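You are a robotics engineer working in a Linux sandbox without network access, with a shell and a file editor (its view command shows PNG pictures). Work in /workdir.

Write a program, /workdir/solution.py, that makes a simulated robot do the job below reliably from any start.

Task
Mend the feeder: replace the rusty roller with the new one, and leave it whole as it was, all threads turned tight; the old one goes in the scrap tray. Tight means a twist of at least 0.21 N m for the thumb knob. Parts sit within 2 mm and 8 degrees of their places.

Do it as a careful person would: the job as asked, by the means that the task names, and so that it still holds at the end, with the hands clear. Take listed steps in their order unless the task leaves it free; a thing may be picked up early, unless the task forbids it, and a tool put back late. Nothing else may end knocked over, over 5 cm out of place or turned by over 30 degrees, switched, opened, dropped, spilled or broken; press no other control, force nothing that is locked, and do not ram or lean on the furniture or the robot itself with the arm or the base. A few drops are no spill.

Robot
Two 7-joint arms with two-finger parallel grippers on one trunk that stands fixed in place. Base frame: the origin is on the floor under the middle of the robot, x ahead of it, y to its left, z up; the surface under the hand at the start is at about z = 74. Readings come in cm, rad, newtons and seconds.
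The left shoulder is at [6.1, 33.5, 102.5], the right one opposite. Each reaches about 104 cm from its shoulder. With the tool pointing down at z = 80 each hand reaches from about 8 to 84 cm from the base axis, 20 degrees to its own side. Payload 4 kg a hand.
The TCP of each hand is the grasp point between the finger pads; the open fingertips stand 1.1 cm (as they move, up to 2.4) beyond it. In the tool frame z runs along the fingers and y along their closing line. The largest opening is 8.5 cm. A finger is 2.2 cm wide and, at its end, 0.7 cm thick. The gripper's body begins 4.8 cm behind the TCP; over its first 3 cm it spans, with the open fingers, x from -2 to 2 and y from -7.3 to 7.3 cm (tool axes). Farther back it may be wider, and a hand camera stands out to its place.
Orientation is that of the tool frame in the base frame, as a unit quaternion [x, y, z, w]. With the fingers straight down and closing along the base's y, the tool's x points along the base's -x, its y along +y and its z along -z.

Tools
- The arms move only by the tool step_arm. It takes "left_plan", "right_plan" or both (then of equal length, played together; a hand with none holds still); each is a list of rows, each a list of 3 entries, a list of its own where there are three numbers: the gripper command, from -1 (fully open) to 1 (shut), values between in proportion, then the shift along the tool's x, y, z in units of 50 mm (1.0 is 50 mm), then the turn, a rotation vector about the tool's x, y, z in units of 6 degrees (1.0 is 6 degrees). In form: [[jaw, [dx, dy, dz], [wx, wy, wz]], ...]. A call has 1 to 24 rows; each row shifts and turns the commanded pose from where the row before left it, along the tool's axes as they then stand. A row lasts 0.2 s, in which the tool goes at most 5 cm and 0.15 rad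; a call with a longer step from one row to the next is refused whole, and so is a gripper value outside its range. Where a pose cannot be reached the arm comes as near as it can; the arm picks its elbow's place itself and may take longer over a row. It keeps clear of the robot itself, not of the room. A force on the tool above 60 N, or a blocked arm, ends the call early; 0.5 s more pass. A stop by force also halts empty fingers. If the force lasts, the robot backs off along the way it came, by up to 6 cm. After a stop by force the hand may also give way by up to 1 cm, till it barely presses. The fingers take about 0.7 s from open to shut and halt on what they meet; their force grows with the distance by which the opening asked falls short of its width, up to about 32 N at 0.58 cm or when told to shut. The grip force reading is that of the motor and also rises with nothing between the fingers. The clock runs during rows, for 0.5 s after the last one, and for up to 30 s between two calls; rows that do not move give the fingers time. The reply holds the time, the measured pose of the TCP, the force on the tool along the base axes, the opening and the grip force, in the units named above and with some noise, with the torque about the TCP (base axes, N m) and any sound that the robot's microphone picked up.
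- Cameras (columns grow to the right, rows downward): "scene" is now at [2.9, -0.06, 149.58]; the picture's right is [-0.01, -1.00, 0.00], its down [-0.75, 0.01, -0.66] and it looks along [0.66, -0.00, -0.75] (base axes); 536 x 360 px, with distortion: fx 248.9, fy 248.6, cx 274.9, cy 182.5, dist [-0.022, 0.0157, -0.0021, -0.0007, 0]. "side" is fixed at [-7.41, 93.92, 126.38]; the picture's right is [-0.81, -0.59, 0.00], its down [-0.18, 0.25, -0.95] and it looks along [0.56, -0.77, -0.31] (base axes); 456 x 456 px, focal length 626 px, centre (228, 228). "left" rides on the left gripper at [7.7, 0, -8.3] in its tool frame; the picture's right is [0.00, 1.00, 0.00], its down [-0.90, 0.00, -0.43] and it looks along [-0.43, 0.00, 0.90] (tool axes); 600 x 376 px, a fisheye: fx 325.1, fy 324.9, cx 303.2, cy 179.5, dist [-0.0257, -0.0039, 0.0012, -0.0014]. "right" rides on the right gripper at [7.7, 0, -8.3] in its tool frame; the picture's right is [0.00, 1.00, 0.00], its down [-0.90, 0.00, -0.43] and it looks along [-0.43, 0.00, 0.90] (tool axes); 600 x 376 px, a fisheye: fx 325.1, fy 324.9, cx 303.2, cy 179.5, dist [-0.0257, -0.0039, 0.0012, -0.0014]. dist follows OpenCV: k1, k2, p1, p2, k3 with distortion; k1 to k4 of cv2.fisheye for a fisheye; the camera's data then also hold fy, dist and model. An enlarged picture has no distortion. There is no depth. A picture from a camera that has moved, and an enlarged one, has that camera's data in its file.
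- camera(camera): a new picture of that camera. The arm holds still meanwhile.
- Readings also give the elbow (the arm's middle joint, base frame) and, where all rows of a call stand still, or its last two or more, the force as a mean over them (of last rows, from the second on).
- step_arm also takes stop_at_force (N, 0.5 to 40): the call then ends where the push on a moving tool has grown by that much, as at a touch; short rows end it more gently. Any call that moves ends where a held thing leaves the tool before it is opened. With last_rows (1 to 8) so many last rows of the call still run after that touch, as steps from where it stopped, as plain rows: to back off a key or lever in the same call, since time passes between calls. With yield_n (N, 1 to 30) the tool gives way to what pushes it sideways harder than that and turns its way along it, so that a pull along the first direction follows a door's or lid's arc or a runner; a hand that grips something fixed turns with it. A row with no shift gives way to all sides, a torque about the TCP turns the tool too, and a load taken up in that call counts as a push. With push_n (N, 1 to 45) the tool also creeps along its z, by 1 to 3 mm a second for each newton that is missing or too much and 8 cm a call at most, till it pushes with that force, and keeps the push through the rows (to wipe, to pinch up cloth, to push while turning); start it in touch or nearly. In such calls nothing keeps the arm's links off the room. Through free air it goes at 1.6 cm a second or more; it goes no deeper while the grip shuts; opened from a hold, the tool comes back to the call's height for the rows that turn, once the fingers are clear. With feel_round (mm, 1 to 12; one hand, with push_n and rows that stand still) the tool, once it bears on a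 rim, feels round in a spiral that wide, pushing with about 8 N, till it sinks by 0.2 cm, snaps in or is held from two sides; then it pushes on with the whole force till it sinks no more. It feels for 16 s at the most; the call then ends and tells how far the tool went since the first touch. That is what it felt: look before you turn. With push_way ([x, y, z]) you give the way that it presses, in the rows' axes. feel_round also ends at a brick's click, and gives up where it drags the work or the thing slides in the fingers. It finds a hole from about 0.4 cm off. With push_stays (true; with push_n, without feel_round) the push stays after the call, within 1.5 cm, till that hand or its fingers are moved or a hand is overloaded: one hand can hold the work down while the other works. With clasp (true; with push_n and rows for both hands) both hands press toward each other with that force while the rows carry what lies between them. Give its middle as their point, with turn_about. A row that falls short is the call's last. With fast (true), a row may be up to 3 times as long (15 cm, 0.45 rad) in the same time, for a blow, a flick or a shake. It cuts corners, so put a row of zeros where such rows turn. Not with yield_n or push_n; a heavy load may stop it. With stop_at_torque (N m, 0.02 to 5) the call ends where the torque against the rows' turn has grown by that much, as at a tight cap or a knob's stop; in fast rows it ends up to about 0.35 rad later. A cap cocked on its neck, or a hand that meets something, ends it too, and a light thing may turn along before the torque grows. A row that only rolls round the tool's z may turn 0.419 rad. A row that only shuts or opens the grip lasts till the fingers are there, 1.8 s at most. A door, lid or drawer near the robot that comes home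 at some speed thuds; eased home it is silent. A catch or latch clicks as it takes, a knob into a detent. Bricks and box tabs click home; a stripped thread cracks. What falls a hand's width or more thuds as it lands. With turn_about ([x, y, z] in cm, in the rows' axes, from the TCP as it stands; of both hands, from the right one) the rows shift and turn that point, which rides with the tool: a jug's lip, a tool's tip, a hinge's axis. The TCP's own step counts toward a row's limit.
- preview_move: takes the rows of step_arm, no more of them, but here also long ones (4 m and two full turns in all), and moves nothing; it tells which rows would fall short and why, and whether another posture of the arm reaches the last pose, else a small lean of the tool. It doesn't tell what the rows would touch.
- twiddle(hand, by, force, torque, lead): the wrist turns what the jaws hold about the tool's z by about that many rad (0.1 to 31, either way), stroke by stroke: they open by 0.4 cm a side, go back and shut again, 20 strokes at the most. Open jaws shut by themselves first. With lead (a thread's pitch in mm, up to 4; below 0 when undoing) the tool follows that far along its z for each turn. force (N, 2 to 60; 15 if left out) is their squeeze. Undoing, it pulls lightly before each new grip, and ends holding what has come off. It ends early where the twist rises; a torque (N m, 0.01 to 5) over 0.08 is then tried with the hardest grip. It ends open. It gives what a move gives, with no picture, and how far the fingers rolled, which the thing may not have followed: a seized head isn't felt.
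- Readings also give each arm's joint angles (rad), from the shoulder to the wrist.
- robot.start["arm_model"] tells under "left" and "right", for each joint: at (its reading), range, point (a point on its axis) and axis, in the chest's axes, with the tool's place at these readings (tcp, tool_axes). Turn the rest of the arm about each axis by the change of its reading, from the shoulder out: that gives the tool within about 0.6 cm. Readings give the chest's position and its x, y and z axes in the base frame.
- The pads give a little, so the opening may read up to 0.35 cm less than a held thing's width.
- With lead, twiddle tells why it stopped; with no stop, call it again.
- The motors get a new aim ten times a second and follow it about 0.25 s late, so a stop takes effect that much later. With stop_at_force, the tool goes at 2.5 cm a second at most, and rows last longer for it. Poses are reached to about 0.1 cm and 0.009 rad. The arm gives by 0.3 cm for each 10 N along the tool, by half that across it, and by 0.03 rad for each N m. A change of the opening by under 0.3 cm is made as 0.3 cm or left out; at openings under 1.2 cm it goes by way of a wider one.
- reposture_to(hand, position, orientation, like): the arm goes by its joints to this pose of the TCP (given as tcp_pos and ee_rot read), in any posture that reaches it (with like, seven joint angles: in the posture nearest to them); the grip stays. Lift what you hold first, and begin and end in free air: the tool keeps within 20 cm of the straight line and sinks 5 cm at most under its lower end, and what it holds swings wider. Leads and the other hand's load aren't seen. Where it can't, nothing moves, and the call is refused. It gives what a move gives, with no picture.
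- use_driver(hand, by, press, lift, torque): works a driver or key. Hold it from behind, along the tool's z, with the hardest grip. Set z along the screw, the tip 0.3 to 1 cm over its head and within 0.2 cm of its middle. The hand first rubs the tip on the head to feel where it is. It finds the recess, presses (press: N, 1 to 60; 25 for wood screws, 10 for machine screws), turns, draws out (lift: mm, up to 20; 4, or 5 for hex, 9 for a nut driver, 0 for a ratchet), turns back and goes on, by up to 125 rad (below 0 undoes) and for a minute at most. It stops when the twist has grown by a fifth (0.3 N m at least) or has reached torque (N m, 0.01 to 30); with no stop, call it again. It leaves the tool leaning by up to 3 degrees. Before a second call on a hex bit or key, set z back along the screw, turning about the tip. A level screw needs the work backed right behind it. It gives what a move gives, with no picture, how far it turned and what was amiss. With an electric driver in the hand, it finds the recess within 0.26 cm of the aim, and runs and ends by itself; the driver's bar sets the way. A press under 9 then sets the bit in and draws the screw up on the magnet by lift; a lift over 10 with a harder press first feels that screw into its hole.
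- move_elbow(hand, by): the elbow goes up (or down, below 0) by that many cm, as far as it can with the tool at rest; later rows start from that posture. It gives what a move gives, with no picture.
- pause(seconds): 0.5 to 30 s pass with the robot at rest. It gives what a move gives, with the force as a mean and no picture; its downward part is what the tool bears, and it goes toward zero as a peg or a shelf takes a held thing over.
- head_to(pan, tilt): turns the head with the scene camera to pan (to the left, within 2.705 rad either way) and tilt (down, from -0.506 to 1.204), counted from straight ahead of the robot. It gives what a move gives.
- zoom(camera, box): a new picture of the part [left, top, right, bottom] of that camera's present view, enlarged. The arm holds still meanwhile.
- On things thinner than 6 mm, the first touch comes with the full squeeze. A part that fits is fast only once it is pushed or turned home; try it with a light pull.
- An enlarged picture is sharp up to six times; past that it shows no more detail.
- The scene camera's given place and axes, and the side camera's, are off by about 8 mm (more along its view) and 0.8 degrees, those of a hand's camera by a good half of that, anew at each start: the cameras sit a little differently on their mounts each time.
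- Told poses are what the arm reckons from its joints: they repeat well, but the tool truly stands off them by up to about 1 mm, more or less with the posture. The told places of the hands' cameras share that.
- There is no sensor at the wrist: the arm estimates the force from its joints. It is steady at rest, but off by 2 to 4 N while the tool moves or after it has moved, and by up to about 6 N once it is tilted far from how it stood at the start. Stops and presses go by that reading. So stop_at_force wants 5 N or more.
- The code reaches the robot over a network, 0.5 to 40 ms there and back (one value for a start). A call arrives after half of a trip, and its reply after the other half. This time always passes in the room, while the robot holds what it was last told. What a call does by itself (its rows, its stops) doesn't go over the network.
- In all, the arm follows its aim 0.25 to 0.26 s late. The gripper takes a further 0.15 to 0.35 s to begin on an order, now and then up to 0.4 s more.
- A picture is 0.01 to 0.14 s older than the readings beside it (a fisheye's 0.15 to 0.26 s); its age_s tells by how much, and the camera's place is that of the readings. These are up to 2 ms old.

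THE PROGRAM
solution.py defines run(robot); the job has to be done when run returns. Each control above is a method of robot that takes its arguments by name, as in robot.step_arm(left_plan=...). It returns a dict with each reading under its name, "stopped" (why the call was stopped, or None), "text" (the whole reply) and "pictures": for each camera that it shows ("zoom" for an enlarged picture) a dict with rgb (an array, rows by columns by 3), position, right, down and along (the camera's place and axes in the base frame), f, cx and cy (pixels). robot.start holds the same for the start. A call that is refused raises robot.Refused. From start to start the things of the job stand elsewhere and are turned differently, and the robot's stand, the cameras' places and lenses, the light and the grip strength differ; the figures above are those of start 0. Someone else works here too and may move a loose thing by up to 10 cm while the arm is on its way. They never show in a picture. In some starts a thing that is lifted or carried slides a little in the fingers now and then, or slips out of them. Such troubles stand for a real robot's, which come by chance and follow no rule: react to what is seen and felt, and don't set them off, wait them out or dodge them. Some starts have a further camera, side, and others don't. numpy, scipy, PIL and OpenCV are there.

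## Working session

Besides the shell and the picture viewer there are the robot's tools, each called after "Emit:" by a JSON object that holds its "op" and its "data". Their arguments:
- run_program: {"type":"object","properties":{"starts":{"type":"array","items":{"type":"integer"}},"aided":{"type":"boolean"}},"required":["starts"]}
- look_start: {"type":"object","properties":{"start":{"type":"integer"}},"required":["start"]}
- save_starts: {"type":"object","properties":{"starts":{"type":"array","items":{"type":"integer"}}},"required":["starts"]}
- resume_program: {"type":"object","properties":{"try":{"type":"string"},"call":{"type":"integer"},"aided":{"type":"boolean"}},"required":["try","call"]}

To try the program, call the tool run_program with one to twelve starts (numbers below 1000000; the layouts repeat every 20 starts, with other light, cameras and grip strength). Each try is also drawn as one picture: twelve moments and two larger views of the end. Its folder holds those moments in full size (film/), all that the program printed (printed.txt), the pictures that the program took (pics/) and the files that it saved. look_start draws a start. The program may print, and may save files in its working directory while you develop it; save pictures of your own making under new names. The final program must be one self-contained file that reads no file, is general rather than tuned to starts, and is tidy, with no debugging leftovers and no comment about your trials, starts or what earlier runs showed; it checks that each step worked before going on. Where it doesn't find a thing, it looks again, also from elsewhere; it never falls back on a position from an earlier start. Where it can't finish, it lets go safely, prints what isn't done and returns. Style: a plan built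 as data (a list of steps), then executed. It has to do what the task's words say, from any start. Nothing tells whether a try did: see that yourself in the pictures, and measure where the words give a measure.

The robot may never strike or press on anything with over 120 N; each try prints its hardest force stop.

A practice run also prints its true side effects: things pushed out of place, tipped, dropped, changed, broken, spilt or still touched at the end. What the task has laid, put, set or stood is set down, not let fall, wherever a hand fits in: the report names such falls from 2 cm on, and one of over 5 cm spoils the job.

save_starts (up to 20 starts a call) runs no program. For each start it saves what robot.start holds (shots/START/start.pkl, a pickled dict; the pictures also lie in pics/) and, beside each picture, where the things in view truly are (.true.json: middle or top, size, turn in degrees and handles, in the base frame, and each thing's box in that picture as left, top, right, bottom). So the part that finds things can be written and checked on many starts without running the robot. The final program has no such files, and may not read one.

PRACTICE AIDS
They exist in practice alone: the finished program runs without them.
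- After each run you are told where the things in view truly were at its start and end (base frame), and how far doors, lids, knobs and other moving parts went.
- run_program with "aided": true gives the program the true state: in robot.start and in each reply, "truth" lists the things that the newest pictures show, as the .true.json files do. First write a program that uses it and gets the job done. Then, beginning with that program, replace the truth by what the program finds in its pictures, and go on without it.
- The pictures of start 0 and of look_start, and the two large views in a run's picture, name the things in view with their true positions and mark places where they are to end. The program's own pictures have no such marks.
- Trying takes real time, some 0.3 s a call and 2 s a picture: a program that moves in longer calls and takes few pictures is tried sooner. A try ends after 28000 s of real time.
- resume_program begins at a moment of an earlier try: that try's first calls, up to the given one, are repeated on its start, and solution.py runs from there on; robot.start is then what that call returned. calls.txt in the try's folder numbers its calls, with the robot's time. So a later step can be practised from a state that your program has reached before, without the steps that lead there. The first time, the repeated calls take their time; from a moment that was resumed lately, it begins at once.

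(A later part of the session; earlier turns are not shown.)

Emit:
{"op": "run_program", "data": {"starts": [140,141,142,143,144,145,146,147,148,149,150,151]}}

```text
start 140: the program ran to its end; ended at 810 s after 221 calls; force stops 0; side effects: none; picture: runs/032_start140/film.png
truly, at the start (base frame, cm): new roller middle [77.4, -18.7, 74.7], turned 84.0 degrees; keeper bar middle [61.3, -1.0, 81.3], turned -90.0 degrees; thumb knob middle [61.3, -5.8, 82.5], turned -90.0 degrees; rusty roller middle [61.3, -1.0, 80.1], turned -90.0 degrees; scrap tray top [63.1, 25.0, 74.4], turned -90.0 degrees; scrap tray middle [63.1, 25.0, 75.4], turned -90.0 degrees; drilled pipe middle [58.6, 47.5, 77.4], turned -90.0 degrees; clamp strap middle [69.0, 40.0, 74.5], turned -90.0 degrees; clamp strap middle [69.0, 45.5, 74.5], turned -90.0 degrees
truly, at the end (base frame, cm): new roller middle [61.3, -1.0, 80.1], turned 180.0 degrees; keeper bar middle [61.3, -0.9, 81.3], turned -90.0 degrees; thumb knob middle [61.3, -5.8, 82.5], turned -51.0 degrees; rusty roller middle [63.1, 24.9, 75.1], turned -120.0 degrees; scrap tray top [63.1, 25.0, 74.4], turned -90.0 degrees; drilled pipe middle [58.6, 47.5, 77.4], turned -90.0 degrees; scrap tray middle [63.1, 25.0, 75.4], turned -90.0 degrees; clamp strap middle [69.0, 40.0, 74.5], turned -90.0 degrees; clamp strap middle [69.0, 45.5, 74.5], turned -90.0 degrees; vee block middle [69.1, 51.5, 75.7], turned -90.0 degrees; vee block middle [69.1, 57.5, 75.7], turned -90.0 degrees
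find the feeder
find the scrap tray
unscrew the knob
put the knob aside
put the bar aside
see how the shaft is turned
put the rusty roller in the scrap tray
put the new roller on the shaft
  the new roller has slipped out of the fingers
put the bar back
  the fingers have missed the bar
put the knob back and turn it tight
  the knob took a twist of about 0.43 N m
take the hands away
The feeder is mended.

start 141: the program ran to its end; ended at 714 s after 197 calls; force stops 0; side effects: none; picture: runs/032_start141/film.png
truly, at the start (base frame, cm): new roller middle [66.5, -28.0, 74.7], turned -153.0 degrees; keeper bar middle [56.3, -11.0, 81.3], turned -90.0 degrees; thumb knob middle [56.3, -15.8, 82.5], turned -90.0 degrees; rusty roller middle [56.3, -11.0, 80.1], turned -90.0 degrees; scrap tray top [58.1, 15.0, 74.4], turned -90.0 degrees; scrap tray middle [58.1, 15.0, 75.4], turned -90.0 degrees
truly, at the end (base frame, cm): new roller middle [56.3, -11.0, 80.1], turned -179.0 degrees; keeper bar middle [56.3, -10.9, 81.3], turned -90.0 degrees; thumb knob middle [56.3, -15.8, 82.5], turned -71.0 degrees; rusty roller middle [58.0, 15.0, 75.1], turned -15.0 degrees; scrap tray top [58.1, 15.0, 74.4], turned -90.0 degrees; drilled pipe middle [53.6, 37.5, 77.4], turned -90.0 degrees; clamp strap middle [64.0, 35.5, 74.5], turned -90.0 degrees; vee block middle [64.1, 41.5, 75.7], turned -90.0 degrees; clamp strap middle [64.0, 30.0, 74.5], turned -90.0 degrees; vee block middle [64.1, 47.5, 75.7], turned -90.0 degrees; scrap tray middle [58.1, 15.0, 75.4], turned -90.0 degrees
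find the feeder
find the scrap tray
unscrew the knob
put the knob aside
put the bar aside
see how the shaft is turned
put the rusty roller in the scrap tray
put the new roller on the shaft
put the bar back
put the knob back and turn it tight
  the knob took a twist of about 0.40 N m
take the hands away
The feeder is mended.

start 142: the program ran to its end; ended at 743 s after 199 calls; force stops 0; side effects: none; picture: runs/032_start142/film.png
truly, at the start (base frame, cm): new roller middle [37.7, -29.2, 74.7], turned 97.0 degrees; keeper bar middle [56.3, -11.0, 81.3], turned -90.0 degrees; thumb knob middle [56.3, -15.8, 82.5], turned -90.0 degrees; rusty roller middle [56.3, -11.0, 80.1], turned -90.0 degrees; scrap tray top [58.1, 15.0, 74.4], turned -90.0 degrees; scrap tray middle [58.1, 15.0, 75.4], turned -90.0 degrees; drilled pipe middle [53.6, 37.5, 77.4], turned -90.0 degrees; clamp strap middle [64.0, 30.0, 74.5], turned -90.0 degrees
truly, at the end (base frame, cm): new roller middle [56.3, -11.0, 80.1], turned -179.0 degrees; keeper bar middle [56.3, -11.0, 81.3], turned -90.0 degrees; thumb knob middle [56.3, -15.8, 82.5], turned -108.0 degrees; rusty roller middle [58.0, 15.0, 75.1], turned -15.0 degrees; scrap tray top [58.1, 15.0, 74.4], turned -90.0 degrees; drilled pipe middle [53.6, 37.5, 77.4], turned -90.0 degrees; clamp strap middle [64.0, 35.5, 74.5], turned -90.0 degrees; vee block middle [64.1, 41.5, 75.7], turned -90.0 degrees; clamp strap middle [64.0, 30.0, 74.5], turned -90.0 degrees; vee block middle [64.1, 47.5, 75.7], turned -90.0 degrees; scrap tray middle [58.1, 15.0, 75.4], turned -90.0 degrees
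find the feeder
find the scrap tray
unscrew the knob
put the knob aside
put the bar aside
see how the shaft is turned
put the rusty roller in the scrap tray
put the new roller on the shaft
put the bar back
  the fingers have missed the bar
put the knob back and turn it tight
  the knob took a twist of about 0.53 N m
take the hands away
The feeder is mended.

start 143: the program ran to its end; ended at 721 s after 199 calls; force stops 0; side effects: none; picture: runs/032_start143/film.png
truly, at the start (base frame, cm): new roller middle [46.7, -29.8, 74.7], turned -7.0 degrees; keeper bar middle [56.3, -16.0, 81.3], turned -90.0 degrees; thumb knob middle [56.3, -20.8, 82.5], turned -90.0 degrees; rusty roller middle [56.3, -16.0, 80.1], turned -90.0 degrees; scrap tray top [58.1, 10.0, 74.4], turned -90.0 degrees; scrap tray middle [58.1, 10.0, 75.4], turned -90.0 degrees; clamp strap middle [64.0, 25.0, 74.5], turned -90.0 degrees; drilled pipe middle [53.6, 32.5, 77.4], turned -90.0 degrees; clamp strap middle [64.0, 30.5, 74.5], turned -90.0 degrees; vee block middle [64.1, 36.5, 75.7], turned -90.0 degrees; leaflet middle [85.5, -13.2, 87.3], turned -78.0 degrees; vee block middle [64.1, 42.5, 75.7], turned -90.0 degrees
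truly, at the end (base frame, cm): new roller middle [56.3, -16.0, 80.1], turned 1.0 degrees; keeper bar middle [56.3, -15.9, 81.3], turned -90.0 degrees; thumb knob middle [56.3, -20.8, 82.5], turned -92.0 degrees; rusty roller middle [58.0, 10.1, 75.1], turned -45.0 degrees; scrap tray top [58.1, 10.0, 74.4], turned -90.0 degrees; drilled pipe middle [53.6, 32.5, 77.4], turned -90.0 degrees; vee block middle [64.1, 36.5, 75.7], turned -90.0 degrees; clamp strap middle [64.0, 30.5, 74.5], turned -90.0 degrees; vee block middle [64.1, 42.5, 75.7], turned -90.0 degrees; clamp strap middle [64.0, 25.0, 74.5], turned -90.0 degrees; scrap tray middle [58.1, 10.0, 75.4], turned -90.0 degrees
find the feeder
find the scrap tray
unscrew the knob
put the knob aside
put the bar aside
see how the shaft is turned
put the rusty roller in the scrap tray
put the new roller on the shaft
put the bar back
put the knob back and turn it tight
  the knob took a twist of about 0.47 N m
take the hands away
The feeder is mended.

start 144: the program ran to its end; ended at 702 s after 189 calls; force stops 0; side effects: none; picture: runs/032_start144/film.png
truly, at the start (base frame, cm): new roller middle [58.6, -20.7, 74.7], turned 150.0 degrees; keeper bar middle [51.3, -6.0, 81.3], turned -90.0 degrees; thumb knob middle [51.3, -10.8, 82.5], turned -90.0 degrees; rusty roller middle [51.3, -6.0, 80.1], turned -90.0 degrees; scrap tray top [53.1, 20.0, 74.4], turned -90.0 degrees; scrap tray middle [53.1, 20.0, 75.4], turned -90.0 degrees; clamp strap middle [59.0, 35.0, 74.5], turned -90.0 degrees; drilled pipe middle [48.6, 42.5, 77.4], turned -90.0 degrees; clamp strap middle [59.0, 40.5, 74.5], turned -90.0 degrees; vee block middle [59.1, 46.5, 75.7], turned -90.0 degrees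; vee block middle [59.1, 52.5, 75.7], turned -90.0 degrees; leaflet middle [78.9, -6.6, 87.3], turned -77.0 degrees
truly, at the end (base frame, cm): new roller middle [51.3, -6.0, 80.1], turned -180.0 degrees; keeper bar middle [51.3, -5.9, 81.3], turned -90.0 degrees; thumb knob middle [51.3, -10.8, 82.5], turned -61.0 degrees; rusty roller middle [53.2, 20.1, 75.1], turned 180.0 degrees; scrap tray top [53.1, 20.0, 74.4], turned -90.0 degrees; drilled pipe middle [48.6, 42.5, 77.4], turned -90.0 degrees; clamp strap middle [59.0, 35.0, 74.5], turned -90.0 degrees; clamp strap middle [59.0, 40.5, 74.5], turned -90.0 degrees; scrap tray middle [53.1, 20.0, 75.4], turned -90.0 degrees; vee block middle [59.1, 46.5, 75.7], turned -90.0 degrees; vee block middle [59.1, 52.5, 75.7], turned -90.0 degrees
find the feeder
find the scrap tray
unscrew the knob
put the knob aside
put the bar aside
see how the shaft is turned
put the rusty roller in the scrap tray
put the new roller on the shaft
put the bar back
put the knob back and turn it tight
  the knob took a twist of about 0.38 N m
take the hands away
The feeder is mended.

start 145: the program ran to its end; ended at 712 s after 187 calls; force stops 0; side effects: none; picture: runs/032_start145/film.png
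truly, at the start (base frame, cm): new roller middle [57.9, -26.5, 74.7], turned 154.0 degrees; keeper bar middle [61.3, -16.0, 81.3], turned -90.0 degrees; thumb knob middle [61.3, -20.8, 82.5], turned -90.0 degrees; rusty roller middle [61.3, -16.0, 80.1], turned -90.0 degrees; scrap tray top [63.1, 10.0, 74.4], turned -90.0 degrees; scrap tray middle [63.1, 10.0, 75.4], turned -90.0 degrees; drilled pipe middle [58.6, 32.5, 77.4], turned -90.0 degrees; clamp strap middle [69.0, 25.0, 74.5], turned -90.0 degrees; clamp strap middle [69.0, 30.5, 74.5], turned -90.0 degrees
truly, at the end (base frame, cm): new roller middle [61.3, -16.0, 80.1], turned -180.0 degrees; keeper bar middle [61.3, -15.9, 81.3], turned -90.0 degrees; thumb knob middle [61.3, -20.8, 82.5], turned -88.0 degrees; rusty roller middle [63.0, 10.1, 75.1], turned -15.0 degrees; scrap tray top [63.1, 10.0, 74.4], turned -90.0 degrees; drilled pipe middle [58.6, 32.5, 77.4], turned -90.0 degrees; vee block middle [69.1, 36.5, 75.7], turned -90.0 degrees; clamp strap middle [69.0, 30.5, 74.5], turned -90.0 degrees; vee block middle [69.1, 42.5, 75.7], turned -90.0 degrees; clamp strap middle [69.0, 25.0, 74.5], turned -90.0 degrees; scrap tray middle [63.1, 10.0, 75.4], turned -90.0 degrees
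find the feeder
find the scrap tray
unscrew the knob
put the knob aside
put the bar aside
see how the shaft is turned
put the rusty roller in the scrap tray
put the new roller on the shaft
put the bar back
put the knob back and turn it tight
  the knob took a twist of about 0.47 N m
take the hands away
The feeder is mended.

start 146: the program ran to its end; ended at 713 s after 192 calls; force stops 0; side effects: none; picture: runs/032_start146/film.png
truly, at the start (base frame, cm): new roller middle [73.5, -14.6, 74.7], turned -88.0 degrees; keeper bar middle [66.3, -1.0, 81.3], turned -90.0 degrees; thumb knob middle [66.3, -5.8, 82.5], turned -90.0 degrees; rusty roller middle [66.3, -1.0, 80.1], turned -90.0 degrees; scrap tray top [68.1, 25.0, 74.4], turned -90.0 degrees; scrap tray middle [68.1, 25.0, 75.4], turned -90.0 degrees; drilled pipe middle [63.6, 47.5, 77.4], turned -90.0 degrees; clamp strap middle [74.0, 40.0, 74.5], turned -90.0 degrees
truly, at the end (base frame, cm): new roller middle [66.3, -1.0, 80.1], turned -89.0 degrees; keeper bar middle [66.3, -1.0, 81.3], turned -90.0 degrees; thumb knob middle [66.3, -5.8, 82.5], turned -46.0 degrees; rusty roller middle [68.5, 24.9, 75.1], turned -75.0 degrees; scrap tray top [68.1, 25.0, 74.4], turned -90.0 degrees; drilled pipe middle [63.6, 47.5, 77.4], turned -90.0 degrees; scrap tray middle [68.1, 25.0, 75.4], turned -90.0 degrees; clamp strap middle [74.0, 40.0, 74.5], turned -90.0 degrees; clamp strap middle [74.0, 45.5, 74.5], turned -90.0 degrees; vee block middle [74.1, 51.5, 75.7], turned -90.0 degrees; vee block middle [74.1, 57.5, 75.7], turned -90.0 degrees
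find the feeder
find the scrap tray
unscrew the knob
put the knob aside
put the bar aside
see how the shaft is turned
put the rusty roller in the scrap tray
put the new roller on the shaft
put the bar back
put the knob back and turn it tight
  the knob took a twist of about 0.32 N m
take the hands away
The feeder is mended.

start 147: the program ran to its end; ended at 774 s after 206 calls; force stops 0; side effects: none; picture: runs/032_start147/film.png
truly, at the start (base frame, cm): new roller middle [56.4, -27.4, 74.7], turned -23.0 degrees; keeper bar middle [61.3, -11.0, 81.3], turned -90.0 degrees; thumb knob middle [61.3, -15.8, 82.5], turned -90.0 degrees; rusty roller middle [61.3, -11.0, 80.1], turned -90.0 degrees; scrap tray top [63.1, 15.0, 74.4], turned -90.0 degrees; scrap tray middle [63.1, 15.0, 75.4], turned -90.0 degrees; drilled pipe middle [58.6, 37.5, 77.4], turned -90.0 degrees; clamp strap middle [69.0, 30.0, 74.5], turned -90.0 degrees; clamp strap middle [69.0, 35.5, 74.5], turned -90.0 degrees
truly, at the end (base frame, cm): new roller middle [61.3, -11.0, 80.1], turned 0.0 degrees; keeper bar middle [61.3, -11.0, 81.3], turned -90.0 degrees; thumb knob middle [61.3, -15.8, 82.5], turned -86.0 degrees; rusty roller middle [63.2, 15.1, 75.1], turned -179.0 degrees; scrap tray top [63.1, 15.0, 74.4], turned -90.0 degrees; drilled pipe middle [58.6, 37.5, 77.4], turned -90.0 degrees; clamp strap middle [69.0, 35.5, 74.5], turned -90.0 degrees; vee block middle [69.1, 41.5, 75.7], turned -90.0 degrees; clamp strap middle [69.0, 30.0, 74.5], turned -90.0 degrees; vee block middle [69.1, 47.5, 75.7], turned -90.0 degrees; scrap tray middle [63.1, 15.0, 75.4], turned -90.0 degrees
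find the feeder
find the scrap tray
unscrew the knob
put the knob aside
put the bar aside
see how the shaft is turned
put the rusty roller in the scrap tray
put the new roller on the shaft
  the new roller has slipped out of the fingers
put the bar back
put the knob back and turn it tight
  the knob took a twist of about 0.43 N m
take the hands away
The feeder is mended.

start 148: the program ran to its end; ended at 700 s after 195 calls; force stops 0; side effects: none; picture: runs/032_start148/film.png
truly, at the start (base frame, cm): new roller middle [74.3, -32.6, 74.7], turned -162.0 degrees; keeper bar middle [66.3, -11.0, 81.3], turned -90.0 degrees; thumb knob middle [66.3, -15.8, 82.5], turned -90.0 degrees; rusty roller middle [66.3, -11.0, 80.1], turned -90.0 degrees; scrap tray top [68.1, 15.0, 74.4], turned -90.0 degrees; scrap tray middle [68.1, 15.0, 75.4], turned -90.0 degrees; drilled pipe middle [63.6, 37.5, 77.4], turned -90.0 degrees; clamp strap middle [74.0, 30.0, 74.5], turned -90.0 degrees; clamp strap middle [74.0, 35.5, 74.5], turned -90.0 degrees; vee block middle [74.1, 41.5, 75.7], turned -90.0 degrees
truly, at the end (base frame, cm): new roller middle [66.3, -10.9, 80.1], turned -180.0 degrees; keeper bar middle [66.3, -10.9, 81.3], turned -90.0 degrees; thumb knob middle [66.3, -15.8, 82.5], turned -102.0 degrees; rusty roller middle [68.2, 15.1, 75.1], turned -151.0 degrees; scrap tray top [68.1, 15.0, 74.4], turned -90.0 degrees; drilled pipe middle [63.6, 37.5, 77.4], turned -90.0 degrees; clamp strap middle [74.0, 35.5, 74.5], turned -90.0 degrees; vee block middle [74.1, 41.5, 75.7], turned -90.0 degrees; clamp strap middle [74.0, 30.0, 74.5], turned -90.0 degrees; scrap tray middle [68.1, 15.0, 75.4], turned -90.0 degrees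; vee block middle [74.1, 47.5, 75.7], turned -90.0 degrees
find the feeder
find the scrap tray
unscrew the knob
put the knob aside
put the bar aside
see how the shaft is turned
put the rusty roller in the scrap tray
put the new roller on the shaft
put the bar back
put the knob back and turn it tight
  the knob took a twist of about 0.42 N m
take the hands away
The feeder is mended.

start 149: the program ran to its end; ended at 771 s after 215 calls; force stops 0; side effects: none; picture: runs/032_start149/film.png
truly, at the start (base frame, cm): new roller middle [34.2, -17.9, 74.7], turned -55.0 degrees; keeper bar middle [51.3, -11.0, 81.3], turned -90.0 degrees; thumb knob middle [51.3, -15.8, 82.5], turned -90.0 degrees; rusty roller middle [51.3, -11.0, 80.1], turned -90.0 degrees; scrap tray top [53.1, 15.0, 74.4], turned -90.0 degrees; scrap tray middle [53.1, 15.0, 75.4], turned -90.0 degrees; clamp strap middle [59.0, 30.0, 74.5], turned -90.0 degrees; drilled pipe middle [48.6, 37.5, 77.4], turned -90.0 degrees; leaflet middle [79.0, 1.2, 87.3], turned -106.0 degrees; clamp strap middle [59.0, 35.5, 74.5], turned -90.0 degrees
truly, at the end (base frame, cm): new roller middle [51.3, -11.0, 80.1], turned 1.0 degrees; keeper bar middle [51.3, -10.9, 81.3], turned -90.0 degrees; thumb knob middle [51.3, -15.8, 82.5], turned -90.0 degrees; rusty roller middle [53.2, 14.9, 75.1], turned -31.0 degrees; scrap tray top [53.1, 15.0, 74.4], turned -90.0 degrees; drilled pipe middle [48.6, 37.5, 77.4], turned -90.0 degrees; clamp strap middle [59.0, 35.5, 74.5], turned -90.0 degrees; vee block middle [59.1, 41.5, 75.7], turned -90.0 degrees; clamp strap middle [59.0, 30.0, 74.5], turned -90.0 degrees; vee block middle [59.1, 47.5, 75.7], turned -90.0 degrees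; scrap tray middle [53.1, 15.0, 75.4], turned -90.0 degrees
find the feeder
find the scrap tray
unscrew the knob
put the knob aside
put the bar aside
see how the shaft is turned
put the rusty roller in the scrap tray
  the rusty roller has slipped out of the fingers
put the new roller on the shaft
put the bar back
put the knob back and turn it tight
  the knob took a twist of about 0.40 N m
take the hands away
The feeder is mended.

start 150: the program ran to its end; ended at 705 s after 187 calls; force stops 0; side effects: none; picture: runs/032_start150/film.png
truly, at the start (base frame, cm): new roller middle [67.0, -14.7, 74.7], turned -165.0 degrees; keeper bar middle [56.3, -1.0, 81.3], turned -90.0 degrees; thumb knob middle [56.3, -5.8, 82.5], turned -90.0 degrees; rusty roller middle [56.3, -1.0, 80.1], turned -90.0 degrees; scrap tray top [46.5, 0.5, 74.4], turned -109.0 degrees; scrap tray middle [46.5, 0.5, 75.4], turned -109.0 degrees
truly, at the end (base frame, cm): new roller middle [56.3, -1.0, 80.1], turned 180.0 degrees; keeper bar middle [56.3, -0.9, 81.3], turned -90.0 degrees; thumb knob middle [56.3, -5.8, 82.5], turned -84.0 degrees; rusty roller middle [46.4, 0.5, 75.1], turned -60.0 degrees; scrap tray top [46.5, 0.5, 74.4], turned -109.0 degrees; drilled pipe middle [53.6, 47.5, 77.4], turned -90.0 degrees; clamp strap middle [64.0, 40.0, 74.5], turned -90.0 degrees; clamp strap middle [64.0, 45.5, 74.5], turned -90.0 degrees; vee block middle [64.1, 51.5, 75.7], turned -90.0 degrees; vee block middle [64.1, 57.5, 75.7], turned -90.0 degrees; scrap tray middle [46.5, 0.5, 75.4], turned -109.0 degrees
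find the feeder
find the scrap tray
unscrew the knob
put the knob aside
put the bar aside
see how the shaft is turned
put the rusty roller in the scrap tray
put the new roller on the shaft
put the bar back
put the knob back and turn it tight
  the knob took a twist of about 0.44 N m
take the hands away
The feeder is mended.

start 151: the program ran to its end; ended at 769 s after 213 calls; force stops 0; side effects: none; picture: runs/032_start151/film.png
truly, at the start (base frame, cm): new roller middle [56.0, -27.1, 74.7], turned 155.0 degrees; keeper bar middle [51.3, -1.0, 81.3], turned -90.0 degrees; thumb knob middle [51.3, -5.8, 82.5], turned -90.0 degrees; rusty roller middle [51.3, -1.0, 80.1], turned -90.0 degrees; scrap tray top [53.1, 25.0, 74.4], turned -90.0 degrees; scrap tray middle [53.1, 25.0, 75.4], turned -90.0 degrees; leaflet middle [75.0, -2.6, 87.3], turned -89.0 degrees; clamp strap middle [59.0, 40.0, 74.5], turned -90.0 degrees; drilled pipe middle [48.6, 47.5, 77.4], turned -90.0 degrees; clamp strap middle [59.0, 45.5, 74.5], turned -90.0 degrees
truly, at the end (base frame, cm): new roller middle [51.3, -1.0, 80.1], turned -180.0 degrees; keeper bar middle [51.3, -1.0, 81.3], turned -90.0 degrees; thumb knob middle [51.3, -5.8, 82.5], turned -90.0 degrees; rusty roller middle [53.1, 24.9, 75.1], turned -120.0 degrees; scrap tray top [53.1, 25.0, 74.4], turned -90.0 degrees; drilled pipe middle [48.6, 47.5, 77.4], turned -90.0 degrees; scrap tray middle [53.1, 25.0, 75.4], turned -90.0 degrees; clamp strap middle [59.0, 40.0, 74.5], turned -90.0 degrees; clamp strap middle [59.0, 45.5, 74.5], turned -90.0 degrees; vee block middle [59.1, 51.5, 75.7], turned -90.0 degrees; vee block middle [59.1, 57.5, 75.7], turned -90.0 degrees
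find the feeder
find the scrap tray
unscrew the knob
put the knob aside
put the bar aside
see how the shaft is turned
put the rusty roller in the scrap tray
put the new roller on the shaft
put the bar back
  the fingers have missed the bar
put the knob back and turn it tight
  the knob took a twist of about 0.39 N m
take the hands away
The feeder is mended.
```

```bash
cd /workdir && md5sum solution.py core.py && wc -l solution.py && ls runs | tail -14 && ls runs/032_start140 && cat runs/032_start140/printed.txt
```

```text
6a2f152c2bb6f59c577679eff4275932  solution.py
6a2f152c2bb6f59c577679eff4275932  core.py
1468 solution.py
031_start132
031_start133
032_start140
032_start141
032_start142
032_start143
032_start144
032_start145
032_start146
032_start147
032_start148
032_start149
032_start150
032_start151
calls.txt
film
film.png
pics
printed.txt
solution.py
find the feeder
find the scrap tray
unscrew the knob
put the knob aside
put the bar aside
see how the shaft is turned
put the rusty roller in the scrap tray
put the new roller on the shaft
  the new roller has slipped out of the fingers
put the bar back
  the fingers have missed the bar
put the knob back and turn it tight
  the knob took a twist of about 0.43 N m
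take the hands away
The feeder is mended.
```

```bash
cd /workdir && sed -n 1,420p solution.py
```

```text
"""Mend the feeder: swap its rusty roller for the new one and close it up again.

Lengths are in cm and angles in rad. A pose is a 4x4 matrix, in the base frame unless said otherwise.
Parts are found by their colour and measured by fitting their edges in the hand cameras' pictures.
The job is the list PLAN at the end of this file; a step that goes wrong looks again and starts over.
"""
import copy
import itertools
from collections import namedtuple

import cv2
import numpy as np
from scipy.optimize import least_squares
from scipy.spatial.transform import Rotation


class Trouble(Exception):
    """A step has not worked and may be tried again."""


class Missing(Trouble):
    """A thing has been searched for everywhere in vain."""


# ---------------------------------------------------------------- geometry

X, Y, Z = np.eye(3)
DEGREE = np.pi / 180
DOWN = np.diag([-1.0, 1.0, -1.0])
inverse = np.linalg.inv
norm = np.linalg.norm


def rot(vector):
    return Rotation.from_rotvec(vector).as_matrix()


def frame(position=(0, 0, 0), axes=np.eye(3)):
    pose = np.eye(4)
    pose[:3, :3], pose[:3, 3] = axes, position
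    return pose


def moved(pose, change):
    """The pose shifted by change[:3] and turned by change[3:], in its own axes."""
    return pose @ frame(change[:3], rot(change[3:]))


def spun(pose, angle):
    return pose @ frame(axes=rot(angle * Z))


def raised(pose, height):
    return frame(height * Z) @ pose


def carry(pose, points):
    """Points given in the axes of a pose (or of each of several poses), in the base frame."""
    if pose.ndim == 2:
        return points @ pose[:3, :3].T + pose[:3, 3]
    return points @ pose[:, :3, :3].transpose(0, 2, 1) + pose[:, None, :3, 3]


def difference(pose, goal):
    """The shift and the rotation vector that lead from pose to goal, in the axes of pose."""
    step = inverse(pose) @ goal
    return step[:3, 3], Rotation.from_matrix(step[:3, :3]).as_rotvec()


def flipped(pose):
    return pose @ np.diag([1.0, -1.0, -1.0, 1.0])


def tilt(poses):
    return np.arccos(np.clip(poses[..., 2, 2], -1, 1))


def heading(vector):
    return np.arctan2(vector[..., 1], vector[..., 0])


def wrap(angle):
    return (angle + np.pi) % (2 * np.pi) - np.pi


def angles(count, span=2 * np.pi):
    return np.arange(count) * span / count


def ramp(value, zero, one):
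    return np.clip((value - zero) / (one - zero), 0, 1)


def outward(angle):
    return np.multiply.outer(np.cos(angle), X) + np.multiply.outer(np.sin(angle), Y)


def hand_axes(yaw, lean=np.zeros(3)):
    return rot(lean) @ rot(yaw * Z) @ DOWN


def yaw_and_lean(pose):
    axis = np.cross(-Z, pose[:3, 2])
    lean = axis / max(norm(axis), 1e-9) * np.arctan2(norm(axis), -pose[2, 2])
    return heading((rot(-lean) @ pose[:3, :3] @ DOWN)[:, 0]), lean


def backed(tool, distance):
    """The tool drawn back, as straight up as goes without a shift along the fingers' closing line."""
    way = Z - tool[2, 1] * tool[:3, 1]
    return frame(distance * way / way[2]) @ tool


class Box:
    """An obstacle between two corners, given in the axes of a pose; a round one is the cylinder within them."""

    def __init__(self, pose, low, high, is_round=False):
        self.into, self.low, self.high, self.is_round = inverse(pose), np.array(low), np.array(high), is_round

    def gap(self, points):
        local = carry(self.into, points)
        if self.is_round:
            local[..., 0] = norm(local[..., :2], axis=-1)
        return np.maximum(self.low - local, local - self.high).max(-1)


# ---------------------------------------------------------------- pictures

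WOOD = np.array([0.16, 0.29])
TINTS = {  # how well a pixel fits a colour, from log(R/G), log(G/B) and its brightness against the table's
    'yellow': lambda a, b, light: ramp(b, 0.6, 1.0) * ramp(a, 0.62, 0.48),
    'red': lambda a, b, light: ramp(a - b, 0.3, 0.55),
    'rust': lambda a, b, light: ramp(a, 0.28, 0.42) * ramp(a - b, 0.55, 0.35) * ramp(b - a, 0.35, 0.15),
    'grey': lambda a, b, light: ramp(abs(a) + abs(b), 0.3, 0.16) * ramp(light, 0.25, 0.4),
    'white': lambda a, b, light: ramp(abs(a) + abs(b), 0.3, 0.2) * ramp(light, 1.0, 1.2),
    'wood': lambda a, b, light: ramp(np.hypot(a - WOOD[0], b - WOOD[1]), 0.2, 0.14),
}


def sample(image, uv):
    uv = np.clip(uv, -1e4, 1e4).astype(np.float32)
    return cv2.remap(image, uv[..., 0], uv[..., 1], cv2.INTER_LINEAR, borderMode=cv2.BORDER_REPLICATE)


def plane(xs, ys, z):
    return np.stack(np.broadcast_arrays(xs[:, None], ys[None, :], z), -1)


class View:
    """A picture with its camera. mount corrects the camera's told pose; wood is the table's colour in it."""

    def __init__(self, picture, mount=np.zeros(6), wood=(*WOOD, 100)):
        u, _, v = np.linalg.svd(np.column_stack([picture[key] for key in ('right', 'down', 'along')]))
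        self.told = frame(picture['position'], u @ v)
        self.pose = moved(self.told, mount)
        self.focal = np.array([picture['f'], picture.get('fy', picture['f'])])
        self.middle = np.array([picture['cx'], picture['cy']])
        self.model, self.bend = picture.get('model'), picture.get('dist')
        self.rgb = cv2.GaussianBlur(picture['rgb'].astype(np.float32), (0, 0), 0.9)
        self.size = np.array(self.rgb.shape[1::-1])
        self.colour = np.dstack([-np.diff(np.log(self.rgb + 3)), self.rgb.mean(2)])
        self.wood, self.tints, self.wanted = wood, {}, 1.0

    def changes_since(self, earlier):
        """The view without what looked the same in an earlier picture from the same place."""
        view = copy.copy(self)
        change = abs(np.log((self.rgb + 10) / (earlier.rgb + 10))).max(2)
        view.tints, view.wanted = {}, ramp(change, 0.06, 0.15)
        return view

    def tint(self, name):
        if name not in self.tints:
            a, b = (self.colour[..., :2] - self.wood[:2] + WOOD).transpose(2, 0, 1)
            self.tints[name] = np.float32(TINTS[name](a, b, self.colour[..., 2] / self.wood[2]) * self.wanted)
        return self.tints[name]

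    def pixels(self, points, camera=None):
        camera = self.pose if camera is None else camera
        local = (points - camera[:3, 3]) @ camera[:3, :3]
        xy = local[..., :2] / np.maximum(local[..., 2:], 1e-3)
        radius, k = norm(xy, axis=-1, keepdims=True) + 1e-9, self.bend
        if self.model == 'fisheye':
            angle = np.arctan(radius)
            xy = xy / radius * angle * np.polyval([k[3], k[2], k[1], k[0], 1], angle ** 2)
        elif self.model:
            xy = xy * np.polyval([k[4], k[1], k[0], 1], np.minimum(radius, 1.5) ** 2)
        return xy * self.focal + self.middle

    def shows(self, uv):
        return ((uv > 3) & (uv < self.size - 4)).all(-1)

    def scale(self, point):
        """Pixels per cm at a point."""
        return self.focal[0] / ((point - self.pose[:3, 3]) @ self.pose[:3, 2])

    def map(self, tint, grid):
        uv = self.pixels(grid)
        return sample(self.tint(tint), uv) * self.shows(uv)

    def along_sight(self, points, origin, normal=Z):
        """Where the lines of sight through the points meet a plane."""
        eye = self.pose[:3, 3]
        return eye + (points - eye) * ((origin - eye) @ normal / ((points - eye) @ normal))[..., None]

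    def box_round(self, points):
        uv = self.pixels(points)
        return [int(n) for n in np.r_[np.maximum(uv.min(0), 0), np.minimum(uv.max(0), self.size)]]

    def table_colour(self):
        uv = self.pixels(plane(np.arange(32.0, 62), np.arange(-35.0, 35), TABLE))
        return np.median(sample(self.colour, uv)[self.shows(uv)], axis=0)


# ---------------------------------------------------------------- shapes and their fit to pictures

Edge = namedtuple('Edge', 'point tangent face1 face2 smooth')
ROUGH, FINE = (0.5, 0.3), (0.15, 0.08, 0.05, 0.04)  # how far from an edge the rounds of a fit look for it


def line(start, end, face1, face2, pitch=0.2):
    count = int(norm(end - start) / pitch)
    return [Edge(start + (i + 0.5) / count * (end - start), (end - start) / norm(end - start), face1, face2, False)
            for i in range(count)]


def ring(middle, radius, *slopes):
    """A round edge between two faces, whose normals rise by these slopes."""
    return [Edge(middle + radius * r, np.cross(Z, r), *(r * np.cos(s) + Z * np.sin(s) for s in slopes), False)
            for r in map(outward, angles(max(20, int(radius * 32))))]


def hole(middle, radius):
    slope = np.sign(middle[2]) * np.pi / 2
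    return ring(middle, radius, slope, slope)


def wall(heights, radius):
    return [Edge(z * Z + radius * outward(a), Z, outward(a - np.pi / 48), outward(a + np.pi / 48), True)
            for a in angles(48) for z in heights]


def disc(low, high, radius, chamfer):
    edges = wall(np.linspace(low, high, 6)[1:-1], radius)
    for z, side in ((low, -1), (high, 1)):
        edges += ring(z * Z, radius - chamfer, side * np.pi / 2, side * np.pi / 4)
        edges += ring((z - side * chamfer) * Z, radius, side * np.pi / 4, 0)
    return edges


def block(half, corner=0.0):
    edges = []
    for along, u, v in ((X, Y, Z), (Y, Z, X), (Z, X, Y))[:2 if corner else 3]:
        for face1, face2 in ((u, v), (u, -v), (-u, v), (-u, -v)):
            middle, reach = (face1 + face2) * half, along * half - along * corner
            edges += line(middle - reach, middle + reach, face1, face2)
    return edges


def square_hole(z, half):
    face = np.sign(z) * Z
    return [edge for u, v in ((X, Y), (Y, X), (-X, Y), (-Y, X))
            for edge in line(z * Z + half * (u - 0.9 * v), z * Z + half * (u + 0.9 * v), face, face, 0.08)]


class Match:
    """Edge points of a shape, and where a picture shows an edge next to each."""

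    def __init__(self, view, points, found, normals, weights):
        self.view, self.points, self.found, self.normals, self.weights = view, points, found, normals, weights

    def misses(self, pose, camera=None):
        return ((self.view.pixels(carry(pose, self.points), camera) - self.found) * self.normals).sum(1)


class Shape:
    """Edges and a colour.

    brim: (height, radius); what lies under it only shows where it stands out beyond it
    shiny: it mirrors its surroundings, so that from close by its colour tells nothing
    """

    def __init__(self, tint, edges, brim=None, shiny=False):
        self.tint, self.brim, self.shiny = tint, brim, shiny
        self.points, self.tangents, self.face1, self.face2, self.smooth = map(np.array, zip(*edges))
        self.flush = (self.face1 == self.face2).all(1)

    def colour_in(self, view):
        return np.full(view.rgb.shape[:2], 0.5, np.float32) if self.shiny else view.tint(self.tint)

    def project(self, view, pose):
        """The edge points that face the camera: their places, pixels, normals, and which are on the outline."""
        sight = carry(inverse(pose), view.pose[:3, 3]) - self.points
        sight /= norm(sight, axis=1, keepdims=True)
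        facing1, facing2 = (sight * self.face1).sum(1), (sight * self.face2).sum(1)
        outline = facing1 * facing2 < 0
        seen = outline | ((np.minimum(facing1, facing2) > 0.12 + 0.3 * self.flush) & ~self.smooth)
        if self.brim:
            under = self.brim[0] - self.points[:, 2:]
            covered = norm((self.points + sight * under / sight[:, 2:])[:, :2], axis=1) < self.brim[1]
            seen &= ~((under[:, 0] > 0.05) & covered & ~self.flush)
        uv, along, out = (view.pixels(carry(pose, (self.points + 0.01 * way)[seen]))
                          for way in (0, self.tangents, self.face1 + self.face2))
        normals = (along - uv)[:, ::-1] * [1, -1]
        normals /= norm(normals, axis=1, keepdims=True) + 1e-12
        normals[((out - uv) * normals).sum(1) < 0] *= -1
        return self.points[seen], uv, normals, outline[seen]

    def match(self, view, pose, reach):
        """Look up to reach cm to both sides of each edge; from afar only the coloured outline counts."""
        points, uv, normals, outline = self.project(view, pose)
        rough = reach > 0.25
        used = view.shows(uv) & (outline | (not rough))
        if used.sum() < 12:
            return None
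        points, uv, normals, outline = points[used], uv[used], normals[used], outline[used]
        scale = view.scale(pose[:3, 3])
        reach = max(reach * scale, 2.0)
        pitch = max(0.5, reach / 16)
        gap = max(1, round(1.2 / pitch))
        count = round(reach / pitch) + gap + 1
        offsets = np.arange(-count, count + 1) * pitch
        grid = uv[:, None] + offsets[None, :, None] * normals[:, None]
        aside = 0.04 * scale * (normals[:, ::-1] * [1, -1])[:, None]
        rgb = sum(sample(view.rgb, grid + k * aside) for k in (-1, 0, 1)) / 3
        tint = sample(self.colour_in(view), grid)
        step = norm(rgb[:, 2 * gap:] - rgb[:, :-2 * gap], axis=2) / (rgb.mean((1, 2))[:, None] + 10)
        fall = np.maximum(tint[:, :-2 * gap] - tint[:, 2 * gap:], 0) * outline[:, None]
        offsets = offsets[gap:-gap]
        merit = (np.sqrt(step) * (0.15 if rough else 1) + fall) * np.exp(-0.5 * (offsets / reach) ** 2)
        peak = (step[:, 1:-1] >= step[:, :-2]) & (step[:, 1:-1] >= step[:, 2:])
        merit = merit[:, 1:-1] * (peak | rough)
        i, k = np.arange(len(points)), merit.argmax(1) + 1
        before, top, after = step[i, k - 1], step[i, k], step[i, k + 1]
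        fraction = np.clip(0.5 * (after - before) / np.maximum(2 * top - before - after, 1e-6), -0.5, 0.5)
        found = uv + (offsets[k] + fraction * pitch)[:, None] * normals
        weights = ramp(top, 0.03, 0.15)
        if rough:
            weights = ramp(fall[i, k], 0.1, 0.5) + 0.1 * weights
        return Match(view, points, found, normals / scale, weights * (merit.max(1) > 0))

    def refine(self, view, start, slack, basis, reaches):
        """The pose near start that fits best, and the share of the edges that the picture bears out.

        slack holds the shifts and turns to be expected, along the axes in basis.
        """
        def pose_at(change):
            return frame(start[:3, 3] + basis @ change[:3], rot(basis @ change[3:]) @ start[:3, :3])

        change, stiffness = np.zeros(6), np.array(slack) ** -2.0
        for reach in reaches:
            match = self.match(view, pose_at(change), reach)
            if match is None:
                return start, 0.0
            misses = match.misses(pose_at(change))
            slopes = np.column_stack([match.misses(pose_at(change + 1e-4 * u)) - misses for u in np.eye(6)]) / 1e-4
            step = np.zeros(6)
            for width in np.array([1.0, 0.6, 0.4, 0.3]) * reach:
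                weighted = slopes.T * match.weights / (1 + ((misses + slopes @ step) / width) ** 2) ** 2 / reach ** 2
                step = -np.linalg.solve(weighted @ slopes + np.diag(stiffness), weighted @ misses + stiffness * change)
            change = change + step
        pose = pose_at(change)
        return pose, float(np.mean(match.weights * np.exp(-0.5 * (match.misses(pose) / 0.025) ** 2)))

    def slide(self, view, guesses, reach):
        """Each guess moved level by up to reach cm to where colour and edges agree best; the best come first."""
        scale = view.scale(guesses[0][:3, 3])
        shrink = min(1.0, 14 / scale)
        rgb, tint = (cv2.resize(image, None, fx=shrink, fy=shrink, interpolation=cv2.INTER_AREA)
                     for image in (view.rgb, self.colour_in(view)))
        gx, gy = (cv2.Sobel(np.log(rgb + 10), cv2.CV_32F, *order) / 8 for order in ((1, 0), (0, 1)))
        ways = np.dstack([(gx * gx - gy * gy).sum(2), 2 * (gx * gy).sum(2)])
        ways = cv2.GaussianBlur(ways / ((gx * gx + gy * gy).sum(2, keepdims=True) + 0.003), (0, 0), 0.8)
        layers = np.dstack([2 * tint - 1, ways]).astype(np.float32)
        margin = int(reach * scale * shrink) + 1
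        outlines = [((uv + 0.5) * shrink - 0.5, normals)
                    for _, uv, normals, _ in (self.project(view, guess) for guess in guesses)]
        area = np.mean([cv2.contourArea(cv2.convexHull(uv.astype(np.float32))) for uv, _ in outlines])
        ranked = []
        for guess, (uv, normals) in zip(guesses, outlines):
            corner = np.floor(uv.min(0))
            at = np.round(uv - corner).astype(np.int32)
            size = at.max(0) + 1
            cover = cv2.fillConvexPoly(np.zeros(size[::-1], np.float32), cv2.convexHull(at), 0.5 / area)
            stencil = np.dstack([cover, 0 * cover, 0 * cover])
            twice = 2 * heading(normals)
            np.add.at(stencil, (at[:, 1], at[:, 0]), np.c_[0 * twice, np.cos(twice), np.sin(twice)] / len(at))
            window = cv2.warpAffine(layers, np.c_[np.eye(2), margin - corner], tuple(size + 2 * margin))
            _, score, _, best = cv2.minMaxLoc(cv2.matchTemplate(window, stencil, cv2.TM_CCORR))
            place = guess[:3, 3] + view.pose[:3, :2] @ (np.array(best) - margin) / (shrink * scale)
            ranked.append((score, frame(view.along_sight(place, guess[:3, 3]), guess[:3, :3])))
        return [pose for _, pose in sorted(ranked, key=lambda entry: -entry[0])]

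    def fits(self, view, guesses, reach, slack, basis=np.eye(3), tries=3):
        """Poses, each with its quality, that can be had from the best few of these guesses."""
        return [self.refine(view, start, slack, basis, reaches)
                for start in self.slide(view, guesses, reach)[:tries] for reaches in (ROUGH + FINE, FINE)]

    def measure(self, *arguments, **options):
        return max(self.fits(*arguments, **options), key=lambda fit: fit[1])

    def likeness(self, view, pose, quality):
        """The quality of a fit, lessened where the colour is missing inside the outline or goes on outside it."""
        _, uv, normals, outline = self.project(view, pose)
        aside = 0.25 * view.scale(pose[:3, 3]) * normals
        inner, outer = (sample(view.tint(self.tint), (uv + side * aside)[None, outline]).mean() for side in (-1, 1))
        quality *= view.shows(uv).mean()
        return quality if self.shiny else quality * ramp(inner, 0.1, 0.5) - 0.2 * outer


def calibrate(shape, views, poses, target, height_slack):
    """A hand camera's mount and the pose of a level shape, from its fits in views from several sides.

    If they disagree, the view with the worst fit is left out.
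    """
    matches = [shape.match(view, pose, 0.05) for view, pose in zip(views, poses)]
    weights = [match.weights * (abs(match.misses(pose)) < 0.025) for match, pose in zip(matches, poses)]

    def placed(x):
        return frame(target[:3, 3] + x[6:9], rot(x[9] * Z) @ target[:3, :3])
```

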